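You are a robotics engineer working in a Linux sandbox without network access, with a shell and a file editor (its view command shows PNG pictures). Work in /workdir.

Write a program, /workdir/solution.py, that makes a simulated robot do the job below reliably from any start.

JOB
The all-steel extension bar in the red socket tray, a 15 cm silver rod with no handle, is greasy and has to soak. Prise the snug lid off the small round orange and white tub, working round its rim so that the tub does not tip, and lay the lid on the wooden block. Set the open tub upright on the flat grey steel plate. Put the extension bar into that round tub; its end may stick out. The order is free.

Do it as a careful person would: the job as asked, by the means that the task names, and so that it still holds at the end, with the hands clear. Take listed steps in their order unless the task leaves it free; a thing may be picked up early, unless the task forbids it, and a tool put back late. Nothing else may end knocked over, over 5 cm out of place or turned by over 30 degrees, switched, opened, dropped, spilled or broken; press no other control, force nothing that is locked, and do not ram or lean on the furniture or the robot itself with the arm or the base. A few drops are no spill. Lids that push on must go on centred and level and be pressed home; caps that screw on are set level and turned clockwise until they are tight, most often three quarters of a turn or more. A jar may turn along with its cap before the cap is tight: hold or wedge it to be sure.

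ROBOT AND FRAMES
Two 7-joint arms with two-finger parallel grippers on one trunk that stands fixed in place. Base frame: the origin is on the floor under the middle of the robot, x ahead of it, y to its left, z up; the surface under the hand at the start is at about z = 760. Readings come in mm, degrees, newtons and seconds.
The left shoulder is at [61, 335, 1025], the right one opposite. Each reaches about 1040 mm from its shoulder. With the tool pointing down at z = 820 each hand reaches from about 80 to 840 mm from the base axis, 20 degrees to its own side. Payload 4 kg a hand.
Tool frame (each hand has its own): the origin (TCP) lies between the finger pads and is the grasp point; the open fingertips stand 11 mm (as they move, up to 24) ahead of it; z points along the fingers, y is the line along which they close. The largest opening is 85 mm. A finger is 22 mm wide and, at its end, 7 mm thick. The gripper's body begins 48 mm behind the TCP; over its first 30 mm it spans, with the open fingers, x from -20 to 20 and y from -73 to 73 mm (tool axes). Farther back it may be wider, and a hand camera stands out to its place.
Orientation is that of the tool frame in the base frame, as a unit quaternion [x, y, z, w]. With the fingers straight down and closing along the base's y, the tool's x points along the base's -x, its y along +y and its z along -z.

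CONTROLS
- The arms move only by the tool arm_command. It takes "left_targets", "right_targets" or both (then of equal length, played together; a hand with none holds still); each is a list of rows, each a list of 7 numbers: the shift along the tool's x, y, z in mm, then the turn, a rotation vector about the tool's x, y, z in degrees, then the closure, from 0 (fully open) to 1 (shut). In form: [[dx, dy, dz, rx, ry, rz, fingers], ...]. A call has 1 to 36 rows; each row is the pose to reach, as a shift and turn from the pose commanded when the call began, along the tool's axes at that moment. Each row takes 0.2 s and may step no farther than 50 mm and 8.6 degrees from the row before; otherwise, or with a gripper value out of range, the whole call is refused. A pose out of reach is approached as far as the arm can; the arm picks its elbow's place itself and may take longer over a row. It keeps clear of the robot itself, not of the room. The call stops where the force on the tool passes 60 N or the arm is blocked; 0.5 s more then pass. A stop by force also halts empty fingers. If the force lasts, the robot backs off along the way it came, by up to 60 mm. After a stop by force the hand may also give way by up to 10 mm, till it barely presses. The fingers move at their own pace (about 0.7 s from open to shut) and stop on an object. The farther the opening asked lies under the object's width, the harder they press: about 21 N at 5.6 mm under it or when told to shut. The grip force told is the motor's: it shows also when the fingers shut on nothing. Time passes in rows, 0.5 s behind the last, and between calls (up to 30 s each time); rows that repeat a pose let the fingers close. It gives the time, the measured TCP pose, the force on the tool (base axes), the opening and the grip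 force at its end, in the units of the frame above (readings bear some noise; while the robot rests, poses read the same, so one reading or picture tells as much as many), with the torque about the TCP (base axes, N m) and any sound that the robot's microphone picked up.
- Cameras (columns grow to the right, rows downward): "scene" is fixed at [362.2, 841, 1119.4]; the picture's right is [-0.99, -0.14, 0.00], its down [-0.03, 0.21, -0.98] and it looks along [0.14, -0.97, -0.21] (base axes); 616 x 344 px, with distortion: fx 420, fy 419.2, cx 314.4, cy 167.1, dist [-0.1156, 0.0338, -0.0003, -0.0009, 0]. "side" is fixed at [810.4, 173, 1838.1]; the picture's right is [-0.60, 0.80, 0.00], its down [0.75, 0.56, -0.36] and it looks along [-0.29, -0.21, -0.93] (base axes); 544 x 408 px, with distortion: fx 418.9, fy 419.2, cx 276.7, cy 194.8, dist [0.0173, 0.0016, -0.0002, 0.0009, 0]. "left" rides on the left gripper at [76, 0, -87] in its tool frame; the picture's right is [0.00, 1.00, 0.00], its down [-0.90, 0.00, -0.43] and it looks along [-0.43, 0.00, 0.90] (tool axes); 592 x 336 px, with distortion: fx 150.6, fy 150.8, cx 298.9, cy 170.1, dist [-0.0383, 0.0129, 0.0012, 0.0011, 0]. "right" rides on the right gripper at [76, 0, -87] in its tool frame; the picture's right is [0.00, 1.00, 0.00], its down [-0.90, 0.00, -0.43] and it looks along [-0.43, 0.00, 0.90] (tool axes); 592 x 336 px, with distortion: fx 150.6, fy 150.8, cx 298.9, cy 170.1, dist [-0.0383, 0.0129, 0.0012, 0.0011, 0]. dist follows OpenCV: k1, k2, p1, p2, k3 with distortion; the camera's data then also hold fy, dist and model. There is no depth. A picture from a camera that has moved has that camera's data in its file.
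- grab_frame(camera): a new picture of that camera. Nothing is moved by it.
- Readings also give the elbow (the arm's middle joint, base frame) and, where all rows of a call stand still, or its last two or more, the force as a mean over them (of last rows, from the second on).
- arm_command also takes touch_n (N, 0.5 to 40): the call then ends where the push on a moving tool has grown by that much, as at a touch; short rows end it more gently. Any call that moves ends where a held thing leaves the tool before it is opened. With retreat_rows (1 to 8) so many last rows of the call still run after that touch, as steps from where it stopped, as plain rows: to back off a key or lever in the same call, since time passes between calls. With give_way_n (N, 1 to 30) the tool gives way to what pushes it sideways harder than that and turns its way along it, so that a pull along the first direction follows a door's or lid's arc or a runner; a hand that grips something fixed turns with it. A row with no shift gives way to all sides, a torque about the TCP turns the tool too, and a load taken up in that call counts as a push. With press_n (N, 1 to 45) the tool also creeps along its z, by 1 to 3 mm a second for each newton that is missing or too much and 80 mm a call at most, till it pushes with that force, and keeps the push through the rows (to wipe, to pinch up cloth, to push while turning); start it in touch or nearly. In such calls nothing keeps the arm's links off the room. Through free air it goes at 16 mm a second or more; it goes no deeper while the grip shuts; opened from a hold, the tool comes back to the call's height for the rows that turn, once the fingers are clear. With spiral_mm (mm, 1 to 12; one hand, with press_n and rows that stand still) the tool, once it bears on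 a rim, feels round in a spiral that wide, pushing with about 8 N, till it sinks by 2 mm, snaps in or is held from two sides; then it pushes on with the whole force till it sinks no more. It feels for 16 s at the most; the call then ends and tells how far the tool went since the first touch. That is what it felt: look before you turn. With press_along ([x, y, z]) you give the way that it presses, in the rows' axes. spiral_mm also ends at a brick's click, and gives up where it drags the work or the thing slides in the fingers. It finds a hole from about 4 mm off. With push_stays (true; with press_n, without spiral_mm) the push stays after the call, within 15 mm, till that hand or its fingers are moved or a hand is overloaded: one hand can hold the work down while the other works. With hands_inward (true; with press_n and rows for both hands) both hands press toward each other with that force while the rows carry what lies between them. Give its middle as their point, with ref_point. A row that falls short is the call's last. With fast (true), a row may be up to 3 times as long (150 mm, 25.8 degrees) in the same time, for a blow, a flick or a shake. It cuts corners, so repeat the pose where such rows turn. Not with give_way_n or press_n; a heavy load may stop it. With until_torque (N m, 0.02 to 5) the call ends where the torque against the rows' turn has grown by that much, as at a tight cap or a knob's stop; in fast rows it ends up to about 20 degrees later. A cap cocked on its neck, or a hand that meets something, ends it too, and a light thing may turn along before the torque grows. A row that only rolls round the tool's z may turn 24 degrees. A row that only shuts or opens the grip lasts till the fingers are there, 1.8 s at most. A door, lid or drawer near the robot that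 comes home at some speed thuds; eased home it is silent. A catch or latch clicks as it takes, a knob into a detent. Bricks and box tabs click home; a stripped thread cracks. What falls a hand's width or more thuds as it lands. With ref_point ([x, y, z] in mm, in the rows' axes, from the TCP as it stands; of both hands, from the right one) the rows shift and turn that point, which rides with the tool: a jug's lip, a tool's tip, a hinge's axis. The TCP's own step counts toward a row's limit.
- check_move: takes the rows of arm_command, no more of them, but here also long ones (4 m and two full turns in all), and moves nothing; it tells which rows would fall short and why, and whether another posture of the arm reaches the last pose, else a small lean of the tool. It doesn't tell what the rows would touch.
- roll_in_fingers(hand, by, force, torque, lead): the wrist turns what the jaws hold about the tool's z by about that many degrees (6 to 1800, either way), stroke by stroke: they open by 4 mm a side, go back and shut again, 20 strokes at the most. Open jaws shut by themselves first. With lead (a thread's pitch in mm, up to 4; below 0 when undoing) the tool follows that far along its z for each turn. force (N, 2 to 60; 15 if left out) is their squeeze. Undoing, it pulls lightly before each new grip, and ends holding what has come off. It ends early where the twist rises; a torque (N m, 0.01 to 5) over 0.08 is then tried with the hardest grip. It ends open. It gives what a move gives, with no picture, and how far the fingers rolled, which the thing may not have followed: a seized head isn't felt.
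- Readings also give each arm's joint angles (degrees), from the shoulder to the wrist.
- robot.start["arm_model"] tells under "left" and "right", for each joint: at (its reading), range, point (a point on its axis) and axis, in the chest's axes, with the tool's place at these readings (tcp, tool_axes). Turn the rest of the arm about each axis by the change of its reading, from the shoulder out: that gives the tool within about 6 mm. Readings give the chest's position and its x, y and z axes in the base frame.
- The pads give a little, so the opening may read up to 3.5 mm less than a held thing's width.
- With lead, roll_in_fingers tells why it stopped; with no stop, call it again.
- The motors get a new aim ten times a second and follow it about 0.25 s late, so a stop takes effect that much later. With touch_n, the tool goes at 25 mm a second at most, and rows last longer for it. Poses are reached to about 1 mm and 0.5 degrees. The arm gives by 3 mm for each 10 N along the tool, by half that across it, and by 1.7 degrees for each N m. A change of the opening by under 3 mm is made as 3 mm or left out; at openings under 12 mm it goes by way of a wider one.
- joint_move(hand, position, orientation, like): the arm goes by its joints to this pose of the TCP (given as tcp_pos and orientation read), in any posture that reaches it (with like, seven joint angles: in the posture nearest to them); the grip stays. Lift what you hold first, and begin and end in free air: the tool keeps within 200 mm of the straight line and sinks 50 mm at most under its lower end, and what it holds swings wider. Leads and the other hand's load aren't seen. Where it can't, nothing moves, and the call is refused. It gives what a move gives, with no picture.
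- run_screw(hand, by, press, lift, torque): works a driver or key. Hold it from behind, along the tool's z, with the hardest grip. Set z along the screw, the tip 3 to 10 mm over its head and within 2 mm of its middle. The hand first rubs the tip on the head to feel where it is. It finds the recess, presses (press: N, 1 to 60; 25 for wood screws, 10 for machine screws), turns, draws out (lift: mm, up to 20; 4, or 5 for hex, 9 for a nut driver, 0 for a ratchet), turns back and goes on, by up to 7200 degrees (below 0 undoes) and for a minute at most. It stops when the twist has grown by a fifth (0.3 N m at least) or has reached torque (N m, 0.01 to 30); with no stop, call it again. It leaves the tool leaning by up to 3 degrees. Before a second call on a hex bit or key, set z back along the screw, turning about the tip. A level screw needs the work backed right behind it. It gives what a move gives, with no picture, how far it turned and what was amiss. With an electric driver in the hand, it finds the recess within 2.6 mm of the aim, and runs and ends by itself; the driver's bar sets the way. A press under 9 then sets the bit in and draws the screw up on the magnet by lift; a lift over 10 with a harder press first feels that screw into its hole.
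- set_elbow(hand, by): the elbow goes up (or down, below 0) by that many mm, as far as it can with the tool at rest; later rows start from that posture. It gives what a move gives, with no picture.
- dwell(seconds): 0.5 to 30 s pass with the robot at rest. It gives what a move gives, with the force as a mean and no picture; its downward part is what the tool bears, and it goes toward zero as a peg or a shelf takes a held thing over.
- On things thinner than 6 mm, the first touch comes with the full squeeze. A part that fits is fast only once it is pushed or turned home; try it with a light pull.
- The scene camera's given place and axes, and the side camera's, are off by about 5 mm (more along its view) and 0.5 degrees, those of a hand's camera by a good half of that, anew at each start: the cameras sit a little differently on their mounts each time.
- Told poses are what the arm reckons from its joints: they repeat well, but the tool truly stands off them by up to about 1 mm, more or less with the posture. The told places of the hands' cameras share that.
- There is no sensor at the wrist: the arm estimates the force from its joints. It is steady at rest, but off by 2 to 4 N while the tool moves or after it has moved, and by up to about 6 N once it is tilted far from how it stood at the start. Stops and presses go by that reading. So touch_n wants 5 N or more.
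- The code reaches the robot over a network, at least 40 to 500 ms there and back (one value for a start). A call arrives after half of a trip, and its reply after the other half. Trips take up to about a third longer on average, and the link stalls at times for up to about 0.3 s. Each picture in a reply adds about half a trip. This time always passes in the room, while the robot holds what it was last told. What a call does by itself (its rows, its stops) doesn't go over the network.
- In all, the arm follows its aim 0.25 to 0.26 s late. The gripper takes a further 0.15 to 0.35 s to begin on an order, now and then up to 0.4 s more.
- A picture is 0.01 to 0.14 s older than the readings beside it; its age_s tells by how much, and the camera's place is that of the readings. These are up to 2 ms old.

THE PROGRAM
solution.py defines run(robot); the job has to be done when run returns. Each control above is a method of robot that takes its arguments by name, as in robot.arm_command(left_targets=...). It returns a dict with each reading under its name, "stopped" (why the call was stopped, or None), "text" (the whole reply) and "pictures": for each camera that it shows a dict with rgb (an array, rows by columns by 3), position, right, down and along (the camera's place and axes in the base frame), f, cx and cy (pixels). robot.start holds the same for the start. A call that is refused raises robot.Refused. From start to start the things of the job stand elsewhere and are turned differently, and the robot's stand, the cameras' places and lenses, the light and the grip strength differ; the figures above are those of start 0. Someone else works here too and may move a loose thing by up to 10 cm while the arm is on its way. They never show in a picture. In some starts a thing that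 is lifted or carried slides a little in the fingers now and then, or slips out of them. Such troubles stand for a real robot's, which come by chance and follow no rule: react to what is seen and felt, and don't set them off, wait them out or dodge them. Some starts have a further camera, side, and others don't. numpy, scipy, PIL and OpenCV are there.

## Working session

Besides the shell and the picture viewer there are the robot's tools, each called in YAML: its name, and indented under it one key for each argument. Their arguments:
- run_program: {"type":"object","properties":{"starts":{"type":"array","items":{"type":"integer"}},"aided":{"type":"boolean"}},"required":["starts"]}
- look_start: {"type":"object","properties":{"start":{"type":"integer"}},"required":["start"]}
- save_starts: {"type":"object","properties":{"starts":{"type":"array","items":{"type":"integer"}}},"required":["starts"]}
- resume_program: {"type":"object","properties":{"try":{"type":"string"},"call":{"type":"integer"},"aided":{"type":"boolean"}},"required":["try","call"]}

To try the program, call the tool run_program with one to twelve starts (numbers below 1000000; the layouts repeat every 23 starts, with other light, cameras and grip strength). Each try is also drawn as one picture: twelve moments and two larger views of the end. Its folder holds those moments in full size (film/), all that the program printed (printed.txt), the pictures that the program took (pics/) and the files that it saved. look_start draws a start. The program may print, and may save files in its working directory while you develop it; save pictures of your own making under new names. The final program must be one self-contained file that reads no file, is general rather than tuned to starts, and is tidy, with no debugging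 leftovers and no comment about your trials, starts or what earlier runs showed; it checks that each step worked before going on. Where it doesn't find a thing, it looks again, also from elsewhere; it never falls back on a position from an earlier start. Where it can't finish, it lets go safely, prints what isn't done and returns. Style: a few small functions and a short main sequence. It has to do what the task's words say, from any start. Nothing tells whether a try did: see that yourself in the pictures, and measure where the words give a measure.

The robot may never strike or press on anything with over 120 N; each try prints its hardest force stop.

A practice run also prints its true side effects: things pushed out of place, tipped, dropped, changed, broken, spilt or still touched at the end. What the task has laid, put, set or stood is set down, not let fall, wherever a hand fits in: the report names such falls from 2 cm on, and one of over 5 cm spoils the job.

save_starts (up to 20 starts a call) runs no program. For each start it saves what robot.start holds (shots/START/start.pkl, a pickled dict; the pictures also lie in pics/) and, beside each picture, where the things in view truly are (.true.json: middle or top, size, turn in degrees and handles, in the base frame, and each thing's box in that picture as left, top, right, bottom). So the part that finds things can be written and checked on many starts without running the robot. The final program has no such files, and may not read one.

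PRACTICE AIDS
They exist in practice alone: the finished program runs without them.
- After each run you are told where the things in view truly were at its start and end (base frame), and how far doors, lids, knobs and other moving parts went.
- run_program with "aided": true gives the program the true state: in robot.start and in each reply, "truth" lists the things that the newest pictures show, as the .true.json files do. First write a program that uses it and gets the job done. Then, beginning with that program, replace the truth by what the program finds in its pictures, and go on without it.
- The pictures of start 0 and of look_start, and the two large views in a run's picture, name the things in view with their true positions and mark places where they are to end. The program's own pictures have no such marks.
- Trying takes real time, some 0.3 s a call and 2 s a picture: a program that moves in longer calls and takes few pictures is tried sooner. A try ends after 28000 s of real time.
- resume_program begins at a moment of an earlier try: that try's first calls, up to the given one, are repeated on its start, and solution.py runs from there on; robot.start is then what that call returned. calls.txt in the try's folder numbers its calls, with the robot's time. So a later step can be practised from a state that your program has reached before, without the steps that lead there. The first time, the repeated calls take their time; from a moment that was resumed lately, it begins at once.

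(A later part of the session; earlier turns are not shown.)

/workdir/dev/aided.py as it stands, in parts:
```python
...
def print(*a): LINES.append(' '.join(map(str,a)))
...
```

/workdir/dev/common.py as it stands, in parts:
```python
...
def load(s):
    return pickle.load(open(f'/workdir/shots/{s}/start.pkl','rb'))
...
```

View /workdir/v/a.png

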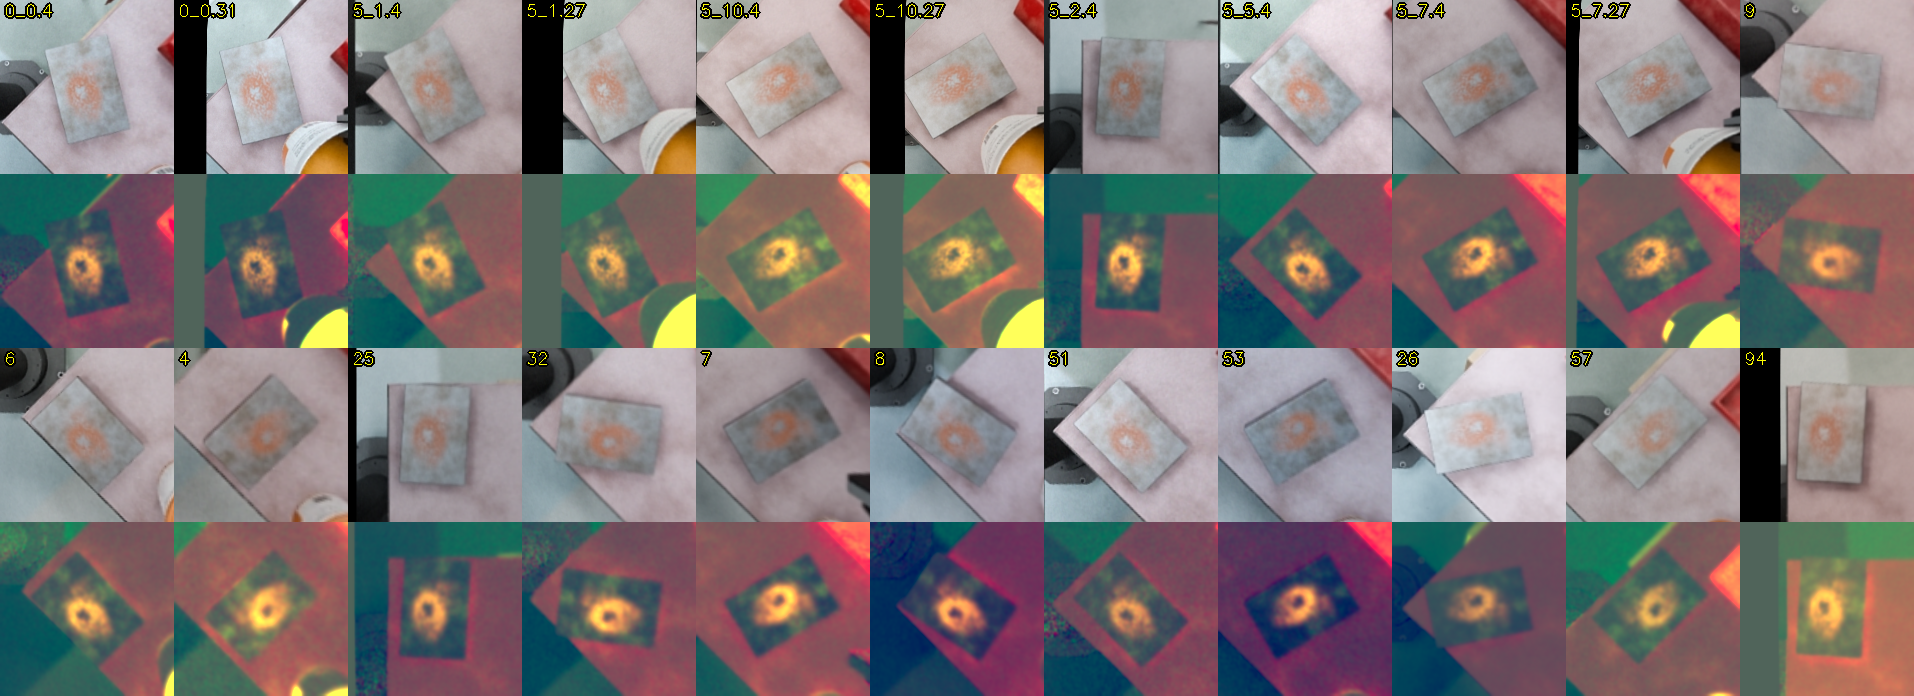

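```bash
cd /workdir && ls . src dev runs shots | head -120 && cat src/a_geom.py src/c_hand.py src/b0.py
```

```text
.:
dev
pics
runs
shots
solution.py
src
start0
v

dev:
aided.py
base.py
common.py
e1.py
e2.py
e3.py
e4.py
e5.py
kin.py
ln.py
lv.py
mv.py
t1.py
t2.py
t3.py

runs:
002_start0
003_start0
004_start0
005_start0
006_start0
008_start0
009_start0
010_start0
011_start0
011_start1
012_start0
013_start0
013_start1
014_start0
014_start4
014_start6
015_start1
015_start10
015_start2
015_start3
015_start5
015_start7

shots:
0
1
10
11
2
23
24
25
26
27
28
29
3
30
31
32
33
34
4
48
49
5
51
53
55
57
6
7
71
8
9
94

src:
a_geom.py
b0.py
c_hand.py
from collections import namedtuple

import cv2
import numpy as np
from scipy.optimize import least_squares
from scipy.spatial.transform import Rotation

# Lengths are in mm, angles in degrees, places in the base frame.
BENCH = 760.0
TUB_RADIUS, TUB_FOOT, TUB_HEIGHT = 55.0, 49.0, 89.0
LID_RADIUS, LID_HEIGHT, LID_SEAT = 59.0, 10.0, 83.0
BLOCK, PLATE, TRAY, BIN = (160, 80, 60), (150, 100, 34), (480, 240, 48), (500, 340, 160)
BAR_LENGTH, BAR_WIDTH = 150.0, 12.5
WIDEST, FINGER = 85.3, 11.0
CAMERA = np.array([76.0, 0.0, -87.0])
CRUISE = BENCH + 230
UP = np.array([0.0, 0.0, 1.0])

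Box = namedtuple("Box", "foot yaw size")


class Unfinished(Exception):
    """A step that cannot be done."""


# ---------------------------------------------------------------- geometry

def heading(degrees):
    a = np.radians(degrees)
    return np.stack([np.cos(a), np.sin(a), np.zeros_like(a)], -1)


def bearing(vector):
    return np.degrees(np.arctan2(vector[1], vector[0]))


def wrap(degrees, period=360):
    return (degrees + period / 2) % period - period / 2


def at(point, z):
    return np.array([point[0], point[1], z], float)


def apart(a, b):
    return np.hypot(a[0] - b[0], a[1] - b[1])


def turn(vector):
    return Rotation.from_rotvec(vector, degrees=True).as_matrix()


def upright(camera_side, lean=0.0):
    """Tool axes for fingers down, the camera on the given side, the fingers swung that way by lean."""
    x = heading(camera_side)
    return np.column_stack([x, np.cross(-UP, x), -UP]) @ turn([0, lean, 0])


def sideways(side, pitch):
    """Tool axes for a hand that comes from the given side, one finger above the other."""
    return upright(side - 90) @ turn([pitch - 90, 0, 0])


def fingertip(opening):
    """How far the fingertips stand ahead of the TCP."""
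    return np.sqrt(57.15 ** 2 - (opening / 2 - 5.7) ** 2) - 32.7


def clearance(pos, axes, boxes, opening=30.0):
    """Smallest gap between the hand, taken as a set of balls, and the bench or the boxes."""
    balls = np.array([(0, 0, -110, 45), (0, 0, -170, 48), (0, 0, -240, 50), (0, 0, -310, 70),
                      (*CAMERA, 26), (65, 0, -160, 40), (-50, 0, -110, 28)]
                     + [(0, s * y, z, r) for s in (-1, 1)
                        for y, z, r in ((44 + opening / 10, -62, 22), (opening / 2 + 12, -18, 16))])
    centres = pos + balls[:, :3] @ axes.T
    gaps = [centres[:, 2] - BENCH]
    for box in boxes:
        local = (centres - box.foot - UP * box.size[2] / 2) @ turn(UP * box.yaw)
        gaps.append(np.linalg.norm(np.maximum(abs(local) - np.array(box.size) / 2, 0), axis=1))
    return np.min(np.array(gaps) - balls[:, 3])


# ---------------------------------------------------------------- the hands

class Hand:
    """One arm with its gripper and camera, moved by poses in the base frame."""

    def __init__(self, robot, name):
        self.robot, self.name, self.reply = robot, name, robot.start
        self.asked = self.opening
        self.mount = np.zeros(6)
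        model = robot.start["arm_model"][name]
        self.roll_sense = np.sign(np.dot(model["axis"][6], model["tool_axes"][2]))

    pos = property(lambda self: np.array(self.reply[self.name + "_tcp_pos"]))
    axes = property(lambda self: Rotation.from_quat(self.reply[self.name + "_orientation"]).as_matrix())
    opening = property(lambda self: self.reply[self.name + "_opening"])
    lift = property(lambda self: self.reply[self.name + "_contact_force"][2])

    def rows(self, poses, step, swing):
        """Rows through the poses; each is (place, axes) and may add the opening to reach there."""
        rows, origin, base = [], self.pos, self.axes
        here, axes, opening = origin, base, self.asked
        for there, goal, *wanted in poses:
            spin = Rotation.from_matrix(axes.T @ goal).as_rotvec(degrees=True)
            count = int(max(np.linalg.norm(there - here) / step, np.linalg.norm(spin) / swing)) + 1
            wanted = wanted[0] if wanted else opening
            for share in np.arange(1, count + 1) / count:
                rows.append((here + (there - here) * share, axes @ turn(spin * share),
                             opening + (wanted - opening) * share))
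            here, axes, opening = there, goal, wanted
        return rows

    def targets(self, rows):
        origin, base, last, targets = self.pos, self.axes, np.zeros(3), []
        for pos, axes, opening in rows:
            spin = Rotation.from_matrix(base.T @ axes).as_rotvec(degrees=True)
            around = spin * (1 - 360 / max(np.linalg.norm(spin), 1e-6))
            last = min(spin, around, key=lambda v: np.linalg.norm(v - last))
            targets.append(np.r_[base.T @ (pos - origin), last, np.clip(1 - opening / WIDEST, 0, 1)].tolist())
        return {self.name + "_targets": targets}

    def reaches(self, poses):
        rows = self.rows(poses, 300, 31)
        text = self.robot.check_move(**self.targets(rows))["text"]
        if "short" in text: print("DBG", len(rows), text[:230])
        return "short" not in text

    def follow(self, poses, step=35, swing=7.5, **options):
        """Move through the poses; tell whether the move ran to its end."""
        rows = self.rows(poses, step, swing)
        calls = len(rows) // 21 + 1 if step > 20 else len(rows) // 36 + 1
        for part in np.array_split(np.arange(len(rows)), calls):
            self.reply = self.robot.arm_command(**self.targets([rows[i] for i in part]), **options)
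            self.asked = rows[part[-1]][2]
            if self.reply["stopped"] or np.linalg.norm(self.pos - rows[part[-1]][0]) > 8:
                return False
        return True

    def go(self, pos, step=35, **options):
        return self.follow([(pos, self.axes)], step, **options)

    def grip(self, opening):
        self.asked = opening
        self.reply = self.robot.arm_command(
            **{self.name + "_targets": [[0, 0, 0, 0, 0, 0, float(np.clip(1 - opening / WIDEST, 0, 1))]]})

    def route(self, pos, axes, height, then=()):
        """A way to a pose over the given height, rolling the way the wrist allows; None if there is none."""
        start, top = at(self.pos, max(self.pos[2], height)), at(pos, max(pos[2], height))
        x, y, z, w = Rotation.from_matrix(self.axes.T @ axes).as_quat()
        roll = wrap(2 * np.degrees(np.arctan2(z, w)))
        tilt = Rotation.from_matrix(axes @ turn([0, 0, -roll]) @ self.axes.T).as_rotvec(degrees=True)
        wrist = self.reply[self.name + "_joint angles"][6]
        ways = sorted((roll, roll - np.copysign(360, roll)), key=lambda r: abs(r) + 2 * abs(wrist + self.roll_sense * r))
        for way in ways:
            poses = [(start + (top - start) * s, turn(tilt * s) @ self.axes @ turn([0, 0, way * s]))
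                     for s in np.linspace(0, 1, 2 + int(abs(way) // 60))] + [(pos, axes)]
            if self.reaches(poses + list(then)):
                return poses
        return None

    def travel(self, pos, axes, height=CRUISE):
        poses = self.route(pos, axes, height)
        return poses is not None and self.follow(poses)

    def park(self):
        side = 1 if self.name == "left" else -1
        pos = np.array([380.0, 360.0 * side, BENCH + 340])
        return any(self.travel(pos, upright(180 + side * roll)) for roll in (45, 0, 90))

    def look(self):
        """A picture from this hand's camera, its place corrected by what is known of the mount."""
        self.shot = self.robot.grab_frame(camera=self.name)
        return dict(self.shot["pictures"][self.name], tool=self.axes, opening=self.opening)


# ---------------------------------------------------------------- pictures

def project(pic, points):
    """Pixels of points, and whether they are in the picture."""
    local = (points - pic["position"]) @ np.array([pic["right"], pic["down"], pic["along"]]).T
    x, y = np.moveaxis(local[..., :2] / np.maximum(local[..., 2:], 1e-3), -1, 0)
    k1, k2, p1, p2, k3 = pic["dist"]
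    r2 = np.minimum(x * x + y * y, 9)
    gain = 1 + r2 * (k1 + r2 * (k2 + r2 * k3))
    u = pic["cx"] + pic["f"] * (x * gain + 2 * p1 * x * y + p2 * (r2 + 2 * x * x))
    v = pic["cy"] + pic["fy"] * (y * gain + p1 * (r2 + 2 * y * y) + 2 * p2 * x * y)
    rows, columns = pic["rgb"].shape[:2]
    return u, v, (u >= 0) & (u <= columns - 1) & (v >= 0) & (v <= rows - 1)

def sample(pic, image, points):
    u, v, inside = project(pic, points)
    return cv2.remap(image.astype(np.float32), u.astype(np.float32), v.astype(np.float32), cv2.INTER_LINEAR), inside

def grid(centre, half, cell):
    steps = np.arange(-half, half + 1e-6, cell)
    return centre + np.stack([*np.meshgrid(steps, steps), np.zeros((len(steps),) * 2)], -1)
```

```bash
cd /workdir && cat dev/aided.py dev/common.py dev/ln.py dev/lv.py dev/mv.py dev/kin.py dev/t3.py
```

```text
import pickle, time
T={}; LOG=[]; LINES=[]
import builtins
def print(*a): LINES.append(' '.join(map(str,a)))
def note(rep):
    for t in rep.get('truth',[]) or []: T[t['name']]=t
def snap(hand,tag):
    pic=hand.look(); note(hand.shot)
    seen={t['name']:t for t in hand.shot.get('truth',[])}
    LOG.append((tag,pic,dict(T),list(seen),hand.pos))
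    s=' '.join('%s%s t%s'%(n[:3],[int(v) for v in seen[n]['centre']],seen[n]['tilt']) for n in ('lid','hand cleaner tub','extension bar','oak bench block','surface plate') if n in seen)
    LINES.append(' '.join(map(str,(tag,hand.reply['time_s'],'op',hand.opening,'Fz',hand.lift,s))))
    return pic
def box(n,size): t=T[n]; return Box(at(t['centre'],t['foot_top_z'][0]),t['yaw'],size)
def must(ok,what):
    if not ok: raise Unfinished(what)
def view(hand,target,side,height,back=0):
    for lean in (0,12,24):
        axes=upright(side,-lean)
        if hand.travel(target+UP*height+heading(side)*(back+height*np.tan(np.radians(lean)))-axes@CAMERA,axes,height=BENCH+170): return True
def prise_poses(c,side,pitch):
    axes=sideways(side,pitch); w=30
    def pose(beta,r,z):
        return (c+heading(side+beta)*r+UP*(LID_SEAT+z)-axes@[FINGER*np.sign(beta),-w/2,fingertip(w)],axes)
    return pose
def run(robot):
    note(robot.start)
    try: job(robot)
    except Unfinished as e: print('UNFINISHED',e); builtins.print('UNFINISHED',e)
    finally: pickle.dump(LOG,open('log.pkl','wb')); open('lines.txt','w').write('\n'.join(LINES)+'\n')
def job(robot):
    L,R=Hand(robot,'left'),Hand(robot,'right')
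    bar=T['extension bar']; a=heading(bar['yaw']); n=heading(bar['yaw']-90); bc=at(bar['centre'],BENCH)
    bin_=Box(bc+a*30+n*350,bar['yaw'],BIN); tray=Box(bc+a*20,bar['yaw'],TRAY)
    must(L.park(),'park')
    must(R.travel(np.array([600.,-80,1130]),upright(180)),'survey'); snap(R,'survey')
    lid=lambda: at(T['lid']['centre'],853)
    for side in (180,90,0):
        must(view(R,lid(),side,170),'rview'); snap(R,'cal')
    must(view(R,at(T['surface plate']['centre'],794),180,250,20),'pview'); snap(R,'plate')
    R.park()
    must(L.travel(np.array([600.,250,1130]),upright(180)),'survey'); snap(L,'survey')
    must(view(L,at(T['oak bench block']['centre'],820),180,250,20),'bview'); snap(L,'block')
    for side in (180,270,0):
        must(view(L,lid(),side,170),'lview'); snap(L,'cal')
    L.grip(30)
    for attempt in range(3):
        c=at(T['lid']['centre'],BENCH)
        boxes=[bin_,tray,box('oak bench block',BLOCK),box('surface plate',PLATE)]
        options=[]
        for pitch in (18,26):
            for side in range(40,150,10):
                pose=prise_poses(c,side,pitch)
                gap=min(clearance(*pose(b,r,-7),boxes) for b in (-70,-35,0,35,70) for r in (55,75))
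                if gap>6: options.append((abs(side-85)+3*pitch-min(gap,25),side,pitch,gap))
        for _,side,pitch,gap in sorted(options):
            pose=prise_poses(c,side,pitch)
            way=L.route(*pose(0,80,-7),BENCH+170,[pose(70,55,-7),pose(-70,55,-7),pose(0,55,60)])
            if way: break
        else: raise Unfinished('no side')
        print('side',side,pitch,round(gap))
        must(L.follow(way),'to side'); snap(L,'side')
        if apart(T['lid']['centre'],c)<3: break
    R.grip(0)
    ra=upright(side+90); rp=c-heading(side)*(59+5+7)+UP*(74+24)
    must(R.travel(rp+UP*50-heading(side)*10,ra,BENCH+200),'stop'); snap(R,'stop high')
    must(R.follow([(rp-heading(side)*10,ra),(rp,ra)],step=10),'stop2'); snap(L,'ready')
    last=0
    for beta,rise in ((0,4),(-35,3),(-70,1),(35,3),(70,1)):
        must(L.follow([pose(b,70,-7) for b in np.linspace(last,beta,4)[1:]],step=20),'round')
        must(L.follow([pose(beta,55.5,-7),pose(beta,55.5,rise)],step=3),'prise'); print(beta,L.reply.get('heard'))
        L.follow([pose(beta,55.5,-7),pose(beta,70,-7)],step=5); last=beta
    L.follow([pose(b,70,-7) for b in np.linspace(last,0,4)[1:]],step=20)
    snap(L,'ready2')
    must(L.follow([pose(0,54,-7),pose(0,54,15),pose(0,50,18),pose(0,38,22)],step=2.5),'raise'); snap(L,'raised')
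    axes=L.axes; p=L.pos-axes[:,1]*10
    L.follow([(p,axes,10)],step=2); L.grip(0); snap(L,'pinched')
    R.go(R.pos-heading(side)*25,step=10); R.park()
    L.follow([(L.pos-heading(side)*4+UP*3,axes),(L.pos-heading(side)*4+UP*30,axes)],step=4); snap(L,'lifted')
    must(L.opening>6,'lid lost')
    held=L.axes.T@(np.array(T['lid']['centre'])-L.pos); print('held',held.round(1))
    for attempt in range(3):
        blk=box('oak bench block',BLOCK); boxes=[bin_,tray,Box(c,0,(110,110,89)),box('surface plate',PLATE),blk]
        options=[]
        for s in range(60,230,5):
            axes=sideways(s,pitch); phi=np.radians(s-blk.yaw)
            u=abs(np.array([np.cos(phi),np.sin(phi)]))+1e-6
            off=max(0,np.min((np.array(BLOCK[:2])/2+4+FINGER*u[::-1])/u)-(held[2]-24))
            spot=blk.foot+heading(s)*off+UP*(60+5)
            p=spot-axes@held
            gap=clearance(p-UP*2,axes,boxes)
            if gap>3: options.append((off*(0.5+u[1])+abs(s-side)*0.1-min(gap,15),s,spot,gap,off))
        for _,s,spot,gap,off in sorted(options,key=lambda o:o[0]):
            axes=sideways(s,pitch); p=spot-axes@held
            way=L.route(p+UP*50,axes,BENCH+150,[(p,axes),(p+heading(s)*30,axes),(p-heading(s)*20,axes)])
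            if way: break
        else: raise Unfinished('no lay')
        print('lay',s,'off',round(off),'gap',round(gap))
        L.follow(way,step=25,swing=6); snap(L,'over block')
        must(L.opening>6,'lid lost')
        if apart(T['oak bench block']['centre'],blk.foot)<3: break
    ring=spot+(heading(np.arange(0,360,5.))*LID_RADIUS)[:,[0,2,1]]@axes.T-axes[:,1]*5
    loc=(ring-blk.foot)@turn(UP*blk.yaw); dz=60-loc[(abs(loc[:,0])<80)&(abs(loc[:,1])<40),2].min(); print('dz',dz.round(1))
    L.go(p+UP*dz,step=5); snap(L,'low')
    L.follow([(L.pos+axes[:,1]*8,axes,26),(p+axes[:,1]*8-UP*22,axes)],step=2.5); snap(L,'laid')
    L.go(L.pos+heading(s)*30,step=8); snap(L,'back')
    if off>6:
        def push(r): return blk.foot+heading(s)*r+UP*(60+7)-axes@[0,-4,24]
        L.grip(0); L.follow([(push(off+70),axes),(push(59.5),axes),(push(75),axes)],step=4); snap(L,'nudged')
    L.grip(85); must(view(L,at(T['oak bench block']['centre'],820),s-90,250,20) or view(L,at(T['oak bench block']['centre'],820),0,250,20),'bview'); snap(L,'lid check')
    L.park()
    # tub
    R.grip(30)
    for attempt in range(3):
        c=at(T['hand cleaner tub']['centre'],BENCH)
        must(view(R,c+UP*89,180,170),'tview'); snap(R,'open tub')
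        c=at(T['hand cleaner tub']['centre'],BENCH)
        axes=upright(180); g=c+heading(270)*52.5+UP*85
        R.travel(g+UP*40,axes,BENCH+120); snap(R,'over wall')
        if apart(T['hand cleaner tub']['centre'],c)<3: break
    R.go(g,step=8); f0=R.lift; R.grip(0); snap(R,'wall')
    R.go(g+UP*15,step=3); snap(R,'tub up')
    for attempt in range(3):
        plate=box('surface plate',PLATE); d=at(R.pos,0)-heading(270)*52.5-at(plate.foot,0); d/=np.linalg.norm(d)
        p=plate.foot+UP*34+(g-c)
        R.go(at(R.pos,p[2]+16),step=8)
        R.go(p+UP*16+d*130,step=15); snap(R,'near plate')
        R.go(p+UP*16,step=15); snap(R,'over plate')
        if apart(T['surface plate']['centre'],plate.foot)<3: break
    R.go(p,step=2); snap(R,'tub down')
    R.grip(30); R.go(R.pos+UP*60,step=10)
    must(view(R,at(T['hand cleaner tub']['centre'],883),180,170),'tview'); snap(R,'tub check')
    # bar
    R.grip(28)
    for attempt in range(3):
        bar=T['extension bar']; a=heading(bar['yaw']); bc=np.array(bar['centre'])
        must(view(R,bc,bar['yaw'],260,20),'barview'); snap(R,'bar far')
        bar=T['extension bar']; a=heading(bar['yaw']); bc=np.array(bar['centre'])
        for lean in (0,8,14,20):
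            axes=upright(bar['yaw'],-lean); g=at(bc+a*(15-lean*0.35),765.5+11*np.sin(np.radians(lean)))-axes[:,2]*24
            way=R.route(g+UP*65,axes,BENCH+110,[(g,axes),(g+UP*90,axes)])
            if way: break
        else: raise Unfinished('bar reach')
        print('lean',lean); R.follow(way); snap(R,'bar near')
        if apart(T['extension bar']['centre'],bc)<3: break
    R.go(g,step=8,touch_n=10); R.grip(0); snap(R,'bar held')
    R.go(g+UP*70,step=10); snap(R,'bar up')
    must(R.opening>6,'bar lost'); R.go(R.pos+UP*60+a*60,step=20)
    end=axes.T@(bc-a*75-g)
    for attempt in range(3):
        c=at(T['hand cleaner tub']['centre'],BENCH+34)
        for s in (120,135,105,150,90,165,180):
            axes=upright(s,52-lean); p=c-heading(s)*22+UP*9-axes@end
            way=R.route(p+UP*105,axes,BENCH+230,[(p,axes),(p-axes[:,2]*60,axes)])
            if way: break
        else: raise Unfinished('no dip')
        print('dip',s,'gap',round(clearance(p,axes,[bin_,tray])))
        R.follow(way,step=25,swing=6); snap(R,'over tub')
        if apart(T['hand cleaner tub']['centre'],c)<3: break
    R.go(p-UP*3,step=5,touch_n=6); print(R.reply['stopped'],(R.pos-p).round(1)); snap(R,'dipped')
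    R.grip(28); R.go(R.pos-axes[:,2]*70,step=10); snap(R,'released')
    R.grip(85); view(R,c+UP*89,180,200); snap(R,'bar check')
    R.park()
import pickle, json, glob, os
import numpy as np, cv2
from PIL import Image
def load(s):
    return pickle.load(open(f'/workdir/shots/{s}/start.pkl','rb'))
def truth(s):
    T={}
    for f in glob.glob(f'/workdir/shots/{s}/pics/*.true.json'):
        for t in json.load(open(f))['things']:
            T[t['name']]=t
    return T
def starts():
    return sorted(int(x) for x in os.listdir('/workdir/shots'))
def montage(ims, cols, path, scale=1):
    h=max(i.shape[0] for i in ims); w=max(i.shape[1] for i in ims)
    rows=(len(ims)+cols-1)//cols
    M=np.zeros((rows*h,cols*w,3),np.uint8)
    for k,i in enumerate(ims):
        if i.ndim==2: i=np.dstack([i]*3)
        r,c=divmod(k,cols); M[r*h:r*h+i.shape[0],c*w:c*w+i.shape[1]]=i
    if scale!=1: M=cv2.resize(M,None,fx=scale,fy=scale,interpolation=cv2.INTER_CUBIC if scale>1 else cv2.INTER_AREA)
    Image.fromarray(M).save(path)
def label(im,t):
    im=np.ascontiguousarray(im).copy()
    cv2.putText(im,str(t),(4,16),cv2.FONT_HERSHEY_SIMPLEX,0.55,(0,0,0),3); cv2.putText(im,str(t),(4,16),cv2.FONT_HERSHEY_SIMPLEX,0.55,(255,255,0),1)
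    return im
def rundir(r):
    a,_,b=str(r).partition('_')
    return glob.glob(f'/workdir/runs/{int(a):03d}_start{b or "*"}')[0]
def logs(*runs):
    for r in runs:
        for d in sorted(glob.glob(f'/workdir/runs/{int(r):03d}_*')):
            if os.path.exists(d+'/log.pkl'):
                for k,e in enumerate(pickle.load(open(d+'/log.pkl','rb'))): yield (d[14:].replace('start','')+'.%d'%k,)+tuple(e)
import sys,re,glob
sys.path.insert(0,"/workdir/dev"); from common import *
for d in [x for r in sys.argv[1].split(',') for x in ([rundir(r)] if '_' in r else sorted(glob.glob(f'/workdir/runs/{int(r):03d}_*')))]:
    print('==',d[14:]); last={}; out=[]
    for l in open(d+'/lines.txt'):
        l=l.rstrip().replace(', ',',')
        def f(m):
            v=[int(x) for x in m.group(2).split(',')]+[int(m.group(3))]; k=m.group(1)
            if k in last and max(abs(a-b) for a,b in zip(v,last[k]))<=1: return ''
            first=k not in last; last[k]=v; return '' if first else m.group(0)
        l2=re.sub(r'(\w{3})\[([-\d,]+)\] t(\d+)',f,l).rstrip()
        if len(sys.argv)>2 and ' op ' in l2 and '[' not in l2: continue
        out.append(re.sub(' +',' ',l2))
    print(' | '.join(out))
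import sys; sys.path.insert(0,'/workdir/dev')
from common import *
# lv.py run cols scale crop tags...
run,cols,scale,crop=sys.argv[1],int(sys.argv[2]),float(sys.argv[3]),sys.argv[4]; tags=sys.argv[5:]
ims=[]
for r in run.split(','):
  d=rundir(r)
  for k,e in enumerate(pickle.load(open(d+'/log.pkl','rb'))):
    if e[0] in tags or str(k) in tags:
        im=e[1]['rgb']
        if crop!='-': c=list(map(int,crop.split(','))); im=im[c[1]:c[3],c[0]:c[2]]
        ims.append(label(cv2.resize(im,None,fx=scale,fy=scale,interpolation=cv2.INTER_CUBIC if scale>1 else cv2.INTER_AREA),f'{r}.{k} {e[0]}'))
montage(ims,cols,'/workdir/v/a.png')
import sys; sys.path.insert(0,'/workdir/dev')
from common import *
# usage: mv.py out cols scale [crop=x0,y0,x1,y1] files...
out,cols,scale=sys.argv[1],int(sys.argv[2]),float(sys.argv[3]); fs=sys.argv[4:]; crop=None
if fs[0].startswith('crop='): crop=list(map(int,fs[0][5:].split(','))); fs=fs[1:]
ims=[]
for f in fs:
    im=np.array(Image.open(f).convert('RGB'))
    if crop: im=im[crop[1]:crop[3],crop[0]:crop[2]]
    im=cv2.resize(im,None,fx=scale,fy=scale,interpolation=cv2.INTER_CUBIC if scale>1 else cv2.INTER_AREA)
    ims.append(label(im,os.path.basename(f)[:-4]))
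montage(ims,cols,'/workdir/v/'+out+'.png')
class Kin:
    def __init__(s,start,h):
        m=start['arm_model'][h]; s.at=np.array(m['at']); s.rng=np.array(m['range']); o=np.array(start['chest position'])
        s.pt=np.array(m['point'])+o; s.ax=np.array(m['axis']); s.ax/=np.linalg.norm(s.ax,axis=1)[:,None]
        s.tcp=np.array(m['tcp'])+o; s.R=Rot.from_matrix(np.array(m['tool_axes']).T).as_matrix()
    def fk(s,q):
        R=np.eye(3); t=np.zeros(3); P=[];A=[]
        Rs=Rot.from_rotvec(s.ax*np.radians(q-s.at)[:,None]).as_matrix()
        for i in range(7):
            P.append(R@s.pt[i]+t); A.append(R@s.ax[i])
            t=R@(s.pt[i]-Rs[i]@s.pt[i])+t; R=R@Rs[i]
        return R@s.tcp+t,R@s.R,np.array(P),np.array(A)
    def ik(s,p,R,q,it=60,margin=3):
        q=np.array(q,float)
        for _ in range(it):
            pp,RR,P,A=s.fk(q)
            e=np.r_[(p-pp)/300,Rot.from_matrix(R@RR.T).as_rotvec()]
            if np.linalg.norm(e)<1e-3: return q,True
            J=np.vstack([np.cross(A,pp-P).T/300,A.T])
            e=e*min(1,0.4/np.linalg.norm(e))
            dq=J.T@np.linalg.solve(J@J.T+1e-3*np.eye(6),e)
            qn=q+np.degrees(dq); hit=(qn<s.rng[:,0]+margin)|(qn>s.rng[:,1]-margin)
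            if hit.any():
                J[:,hit]=0; dq=J.T@np.linalg.solve(J@J.T+1e-3*np.eye(6),e)
            q=np.clip(q+np.degrees(dq),s.rng[:,0]+margin,s.rng[:,1]-margin)
        return q,False
    def track(s,q,p,R):
        p0,R0,_,_=s.fk(q); rv=Rot.from_matrix(R0.T@R).as_rotvec()
        n=int(max(np.linalg.norm(p-p0)/40,np.degrees(np.linalg.norm(rv))/8))+1
        for k in range(1,n+1):
            q,ok=s.ik(p0+(p-p0)*k/n,R0@Rot.from_rotvec(rv*k/n).as_matrix(),q,20)
            if not ok: return q,False
        return q,True
from common import *
exec(open('../src/a_geom.py').read()); exec(open('../src/b0.py').read())
ims=[]
def tile(pic,c,name):
    im,_=sample(pic,pic['rgb'],grid(c,130,1.5)); L=np.log(cv2.GaussianBlur(im,(0,0),1)+8)
    f=np.clip(np.dstack([(L[...,0]-L[...,1])*700+80,(L[...,1]-L[...,2])*700+100,L[...,1]*0+90]),0,255)
    return label(np.vstack([im,f]).astype(np.uint8),name)
for n,tag,pic,T,seen,p in logs(10,15):
    if tag in('plate','near plate'): ims.append(tile(pic,at(T['surface plate']['centre'],794),n[2:]))
for s in (9,6,4,25,32,7,8,51,53,26,57,94):
    ims.append(tile(load(s)['pictures']['right'],at(truth(s)['surface plate']['centre'],794),s))
montage(ims,11,'/workdir/v/a.png')
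```

View /workdir/start0/pics/000_side.png

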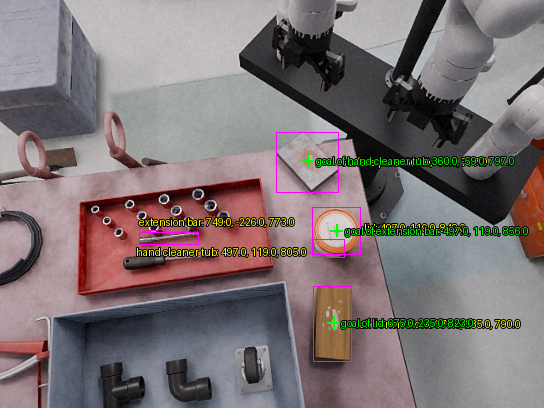

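```bash
cd /workdir && python dev/lv.py 15_1 4 0.75 - 0 1 4 5 6 7 side "over block" "lid check" "open tub" "tub check" "bar far" "bar near" "bar up" "over tub" "bar check"; nproc; free -g; python -c "
import pickle
s=pickle.load(open('shots/0/start.pkl','rb')); print(s.keys()); print({k:(v if k!='rgb' else v.shape) for k,v in s['pictures']['left'].items()})"
```

```text
2
               total        used        free      shared  buff/cache   available
Mem:               3           0           3           0           0           3
Swap:              0           0           0
dict_keys(['stopped', 'text', 'time_s', 'left_tcp_pos', 'left_orientation', 'left_contact_force', 'left_ft_torque', 'left_opening', 'left_grip_force', 'left_joint angles', 'left_elbow', 'right_tcp_pos', 'right_orientation', 'right_contact_force', 'right_ft_torque', 'right_opening', 'right_grip_force', 'right_joint angles', 'right_elbow', 'chest position', 'chest axes', 'pictures', 'arm_model'])
{'position': array([ 271. ,  144.3, 1246.2]), 'right': array([-0.0028,  1.    ,  0.    ]), 'down': array([0.9022, 0.0025, 0.4314]), 'along': array([ 0.4314,  0.0013, -0.9022]), 'f': 150.6, 'cx': 298.9, 'cy': 170.1, 'fy': 150.8, 'dist': array([-0.0383,  0.0129,  0.0012,  0.0011,  0.    ]), 'model': 'radial', 'age_s': 0.046, 'rgb': (336, 592, 3)}
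```

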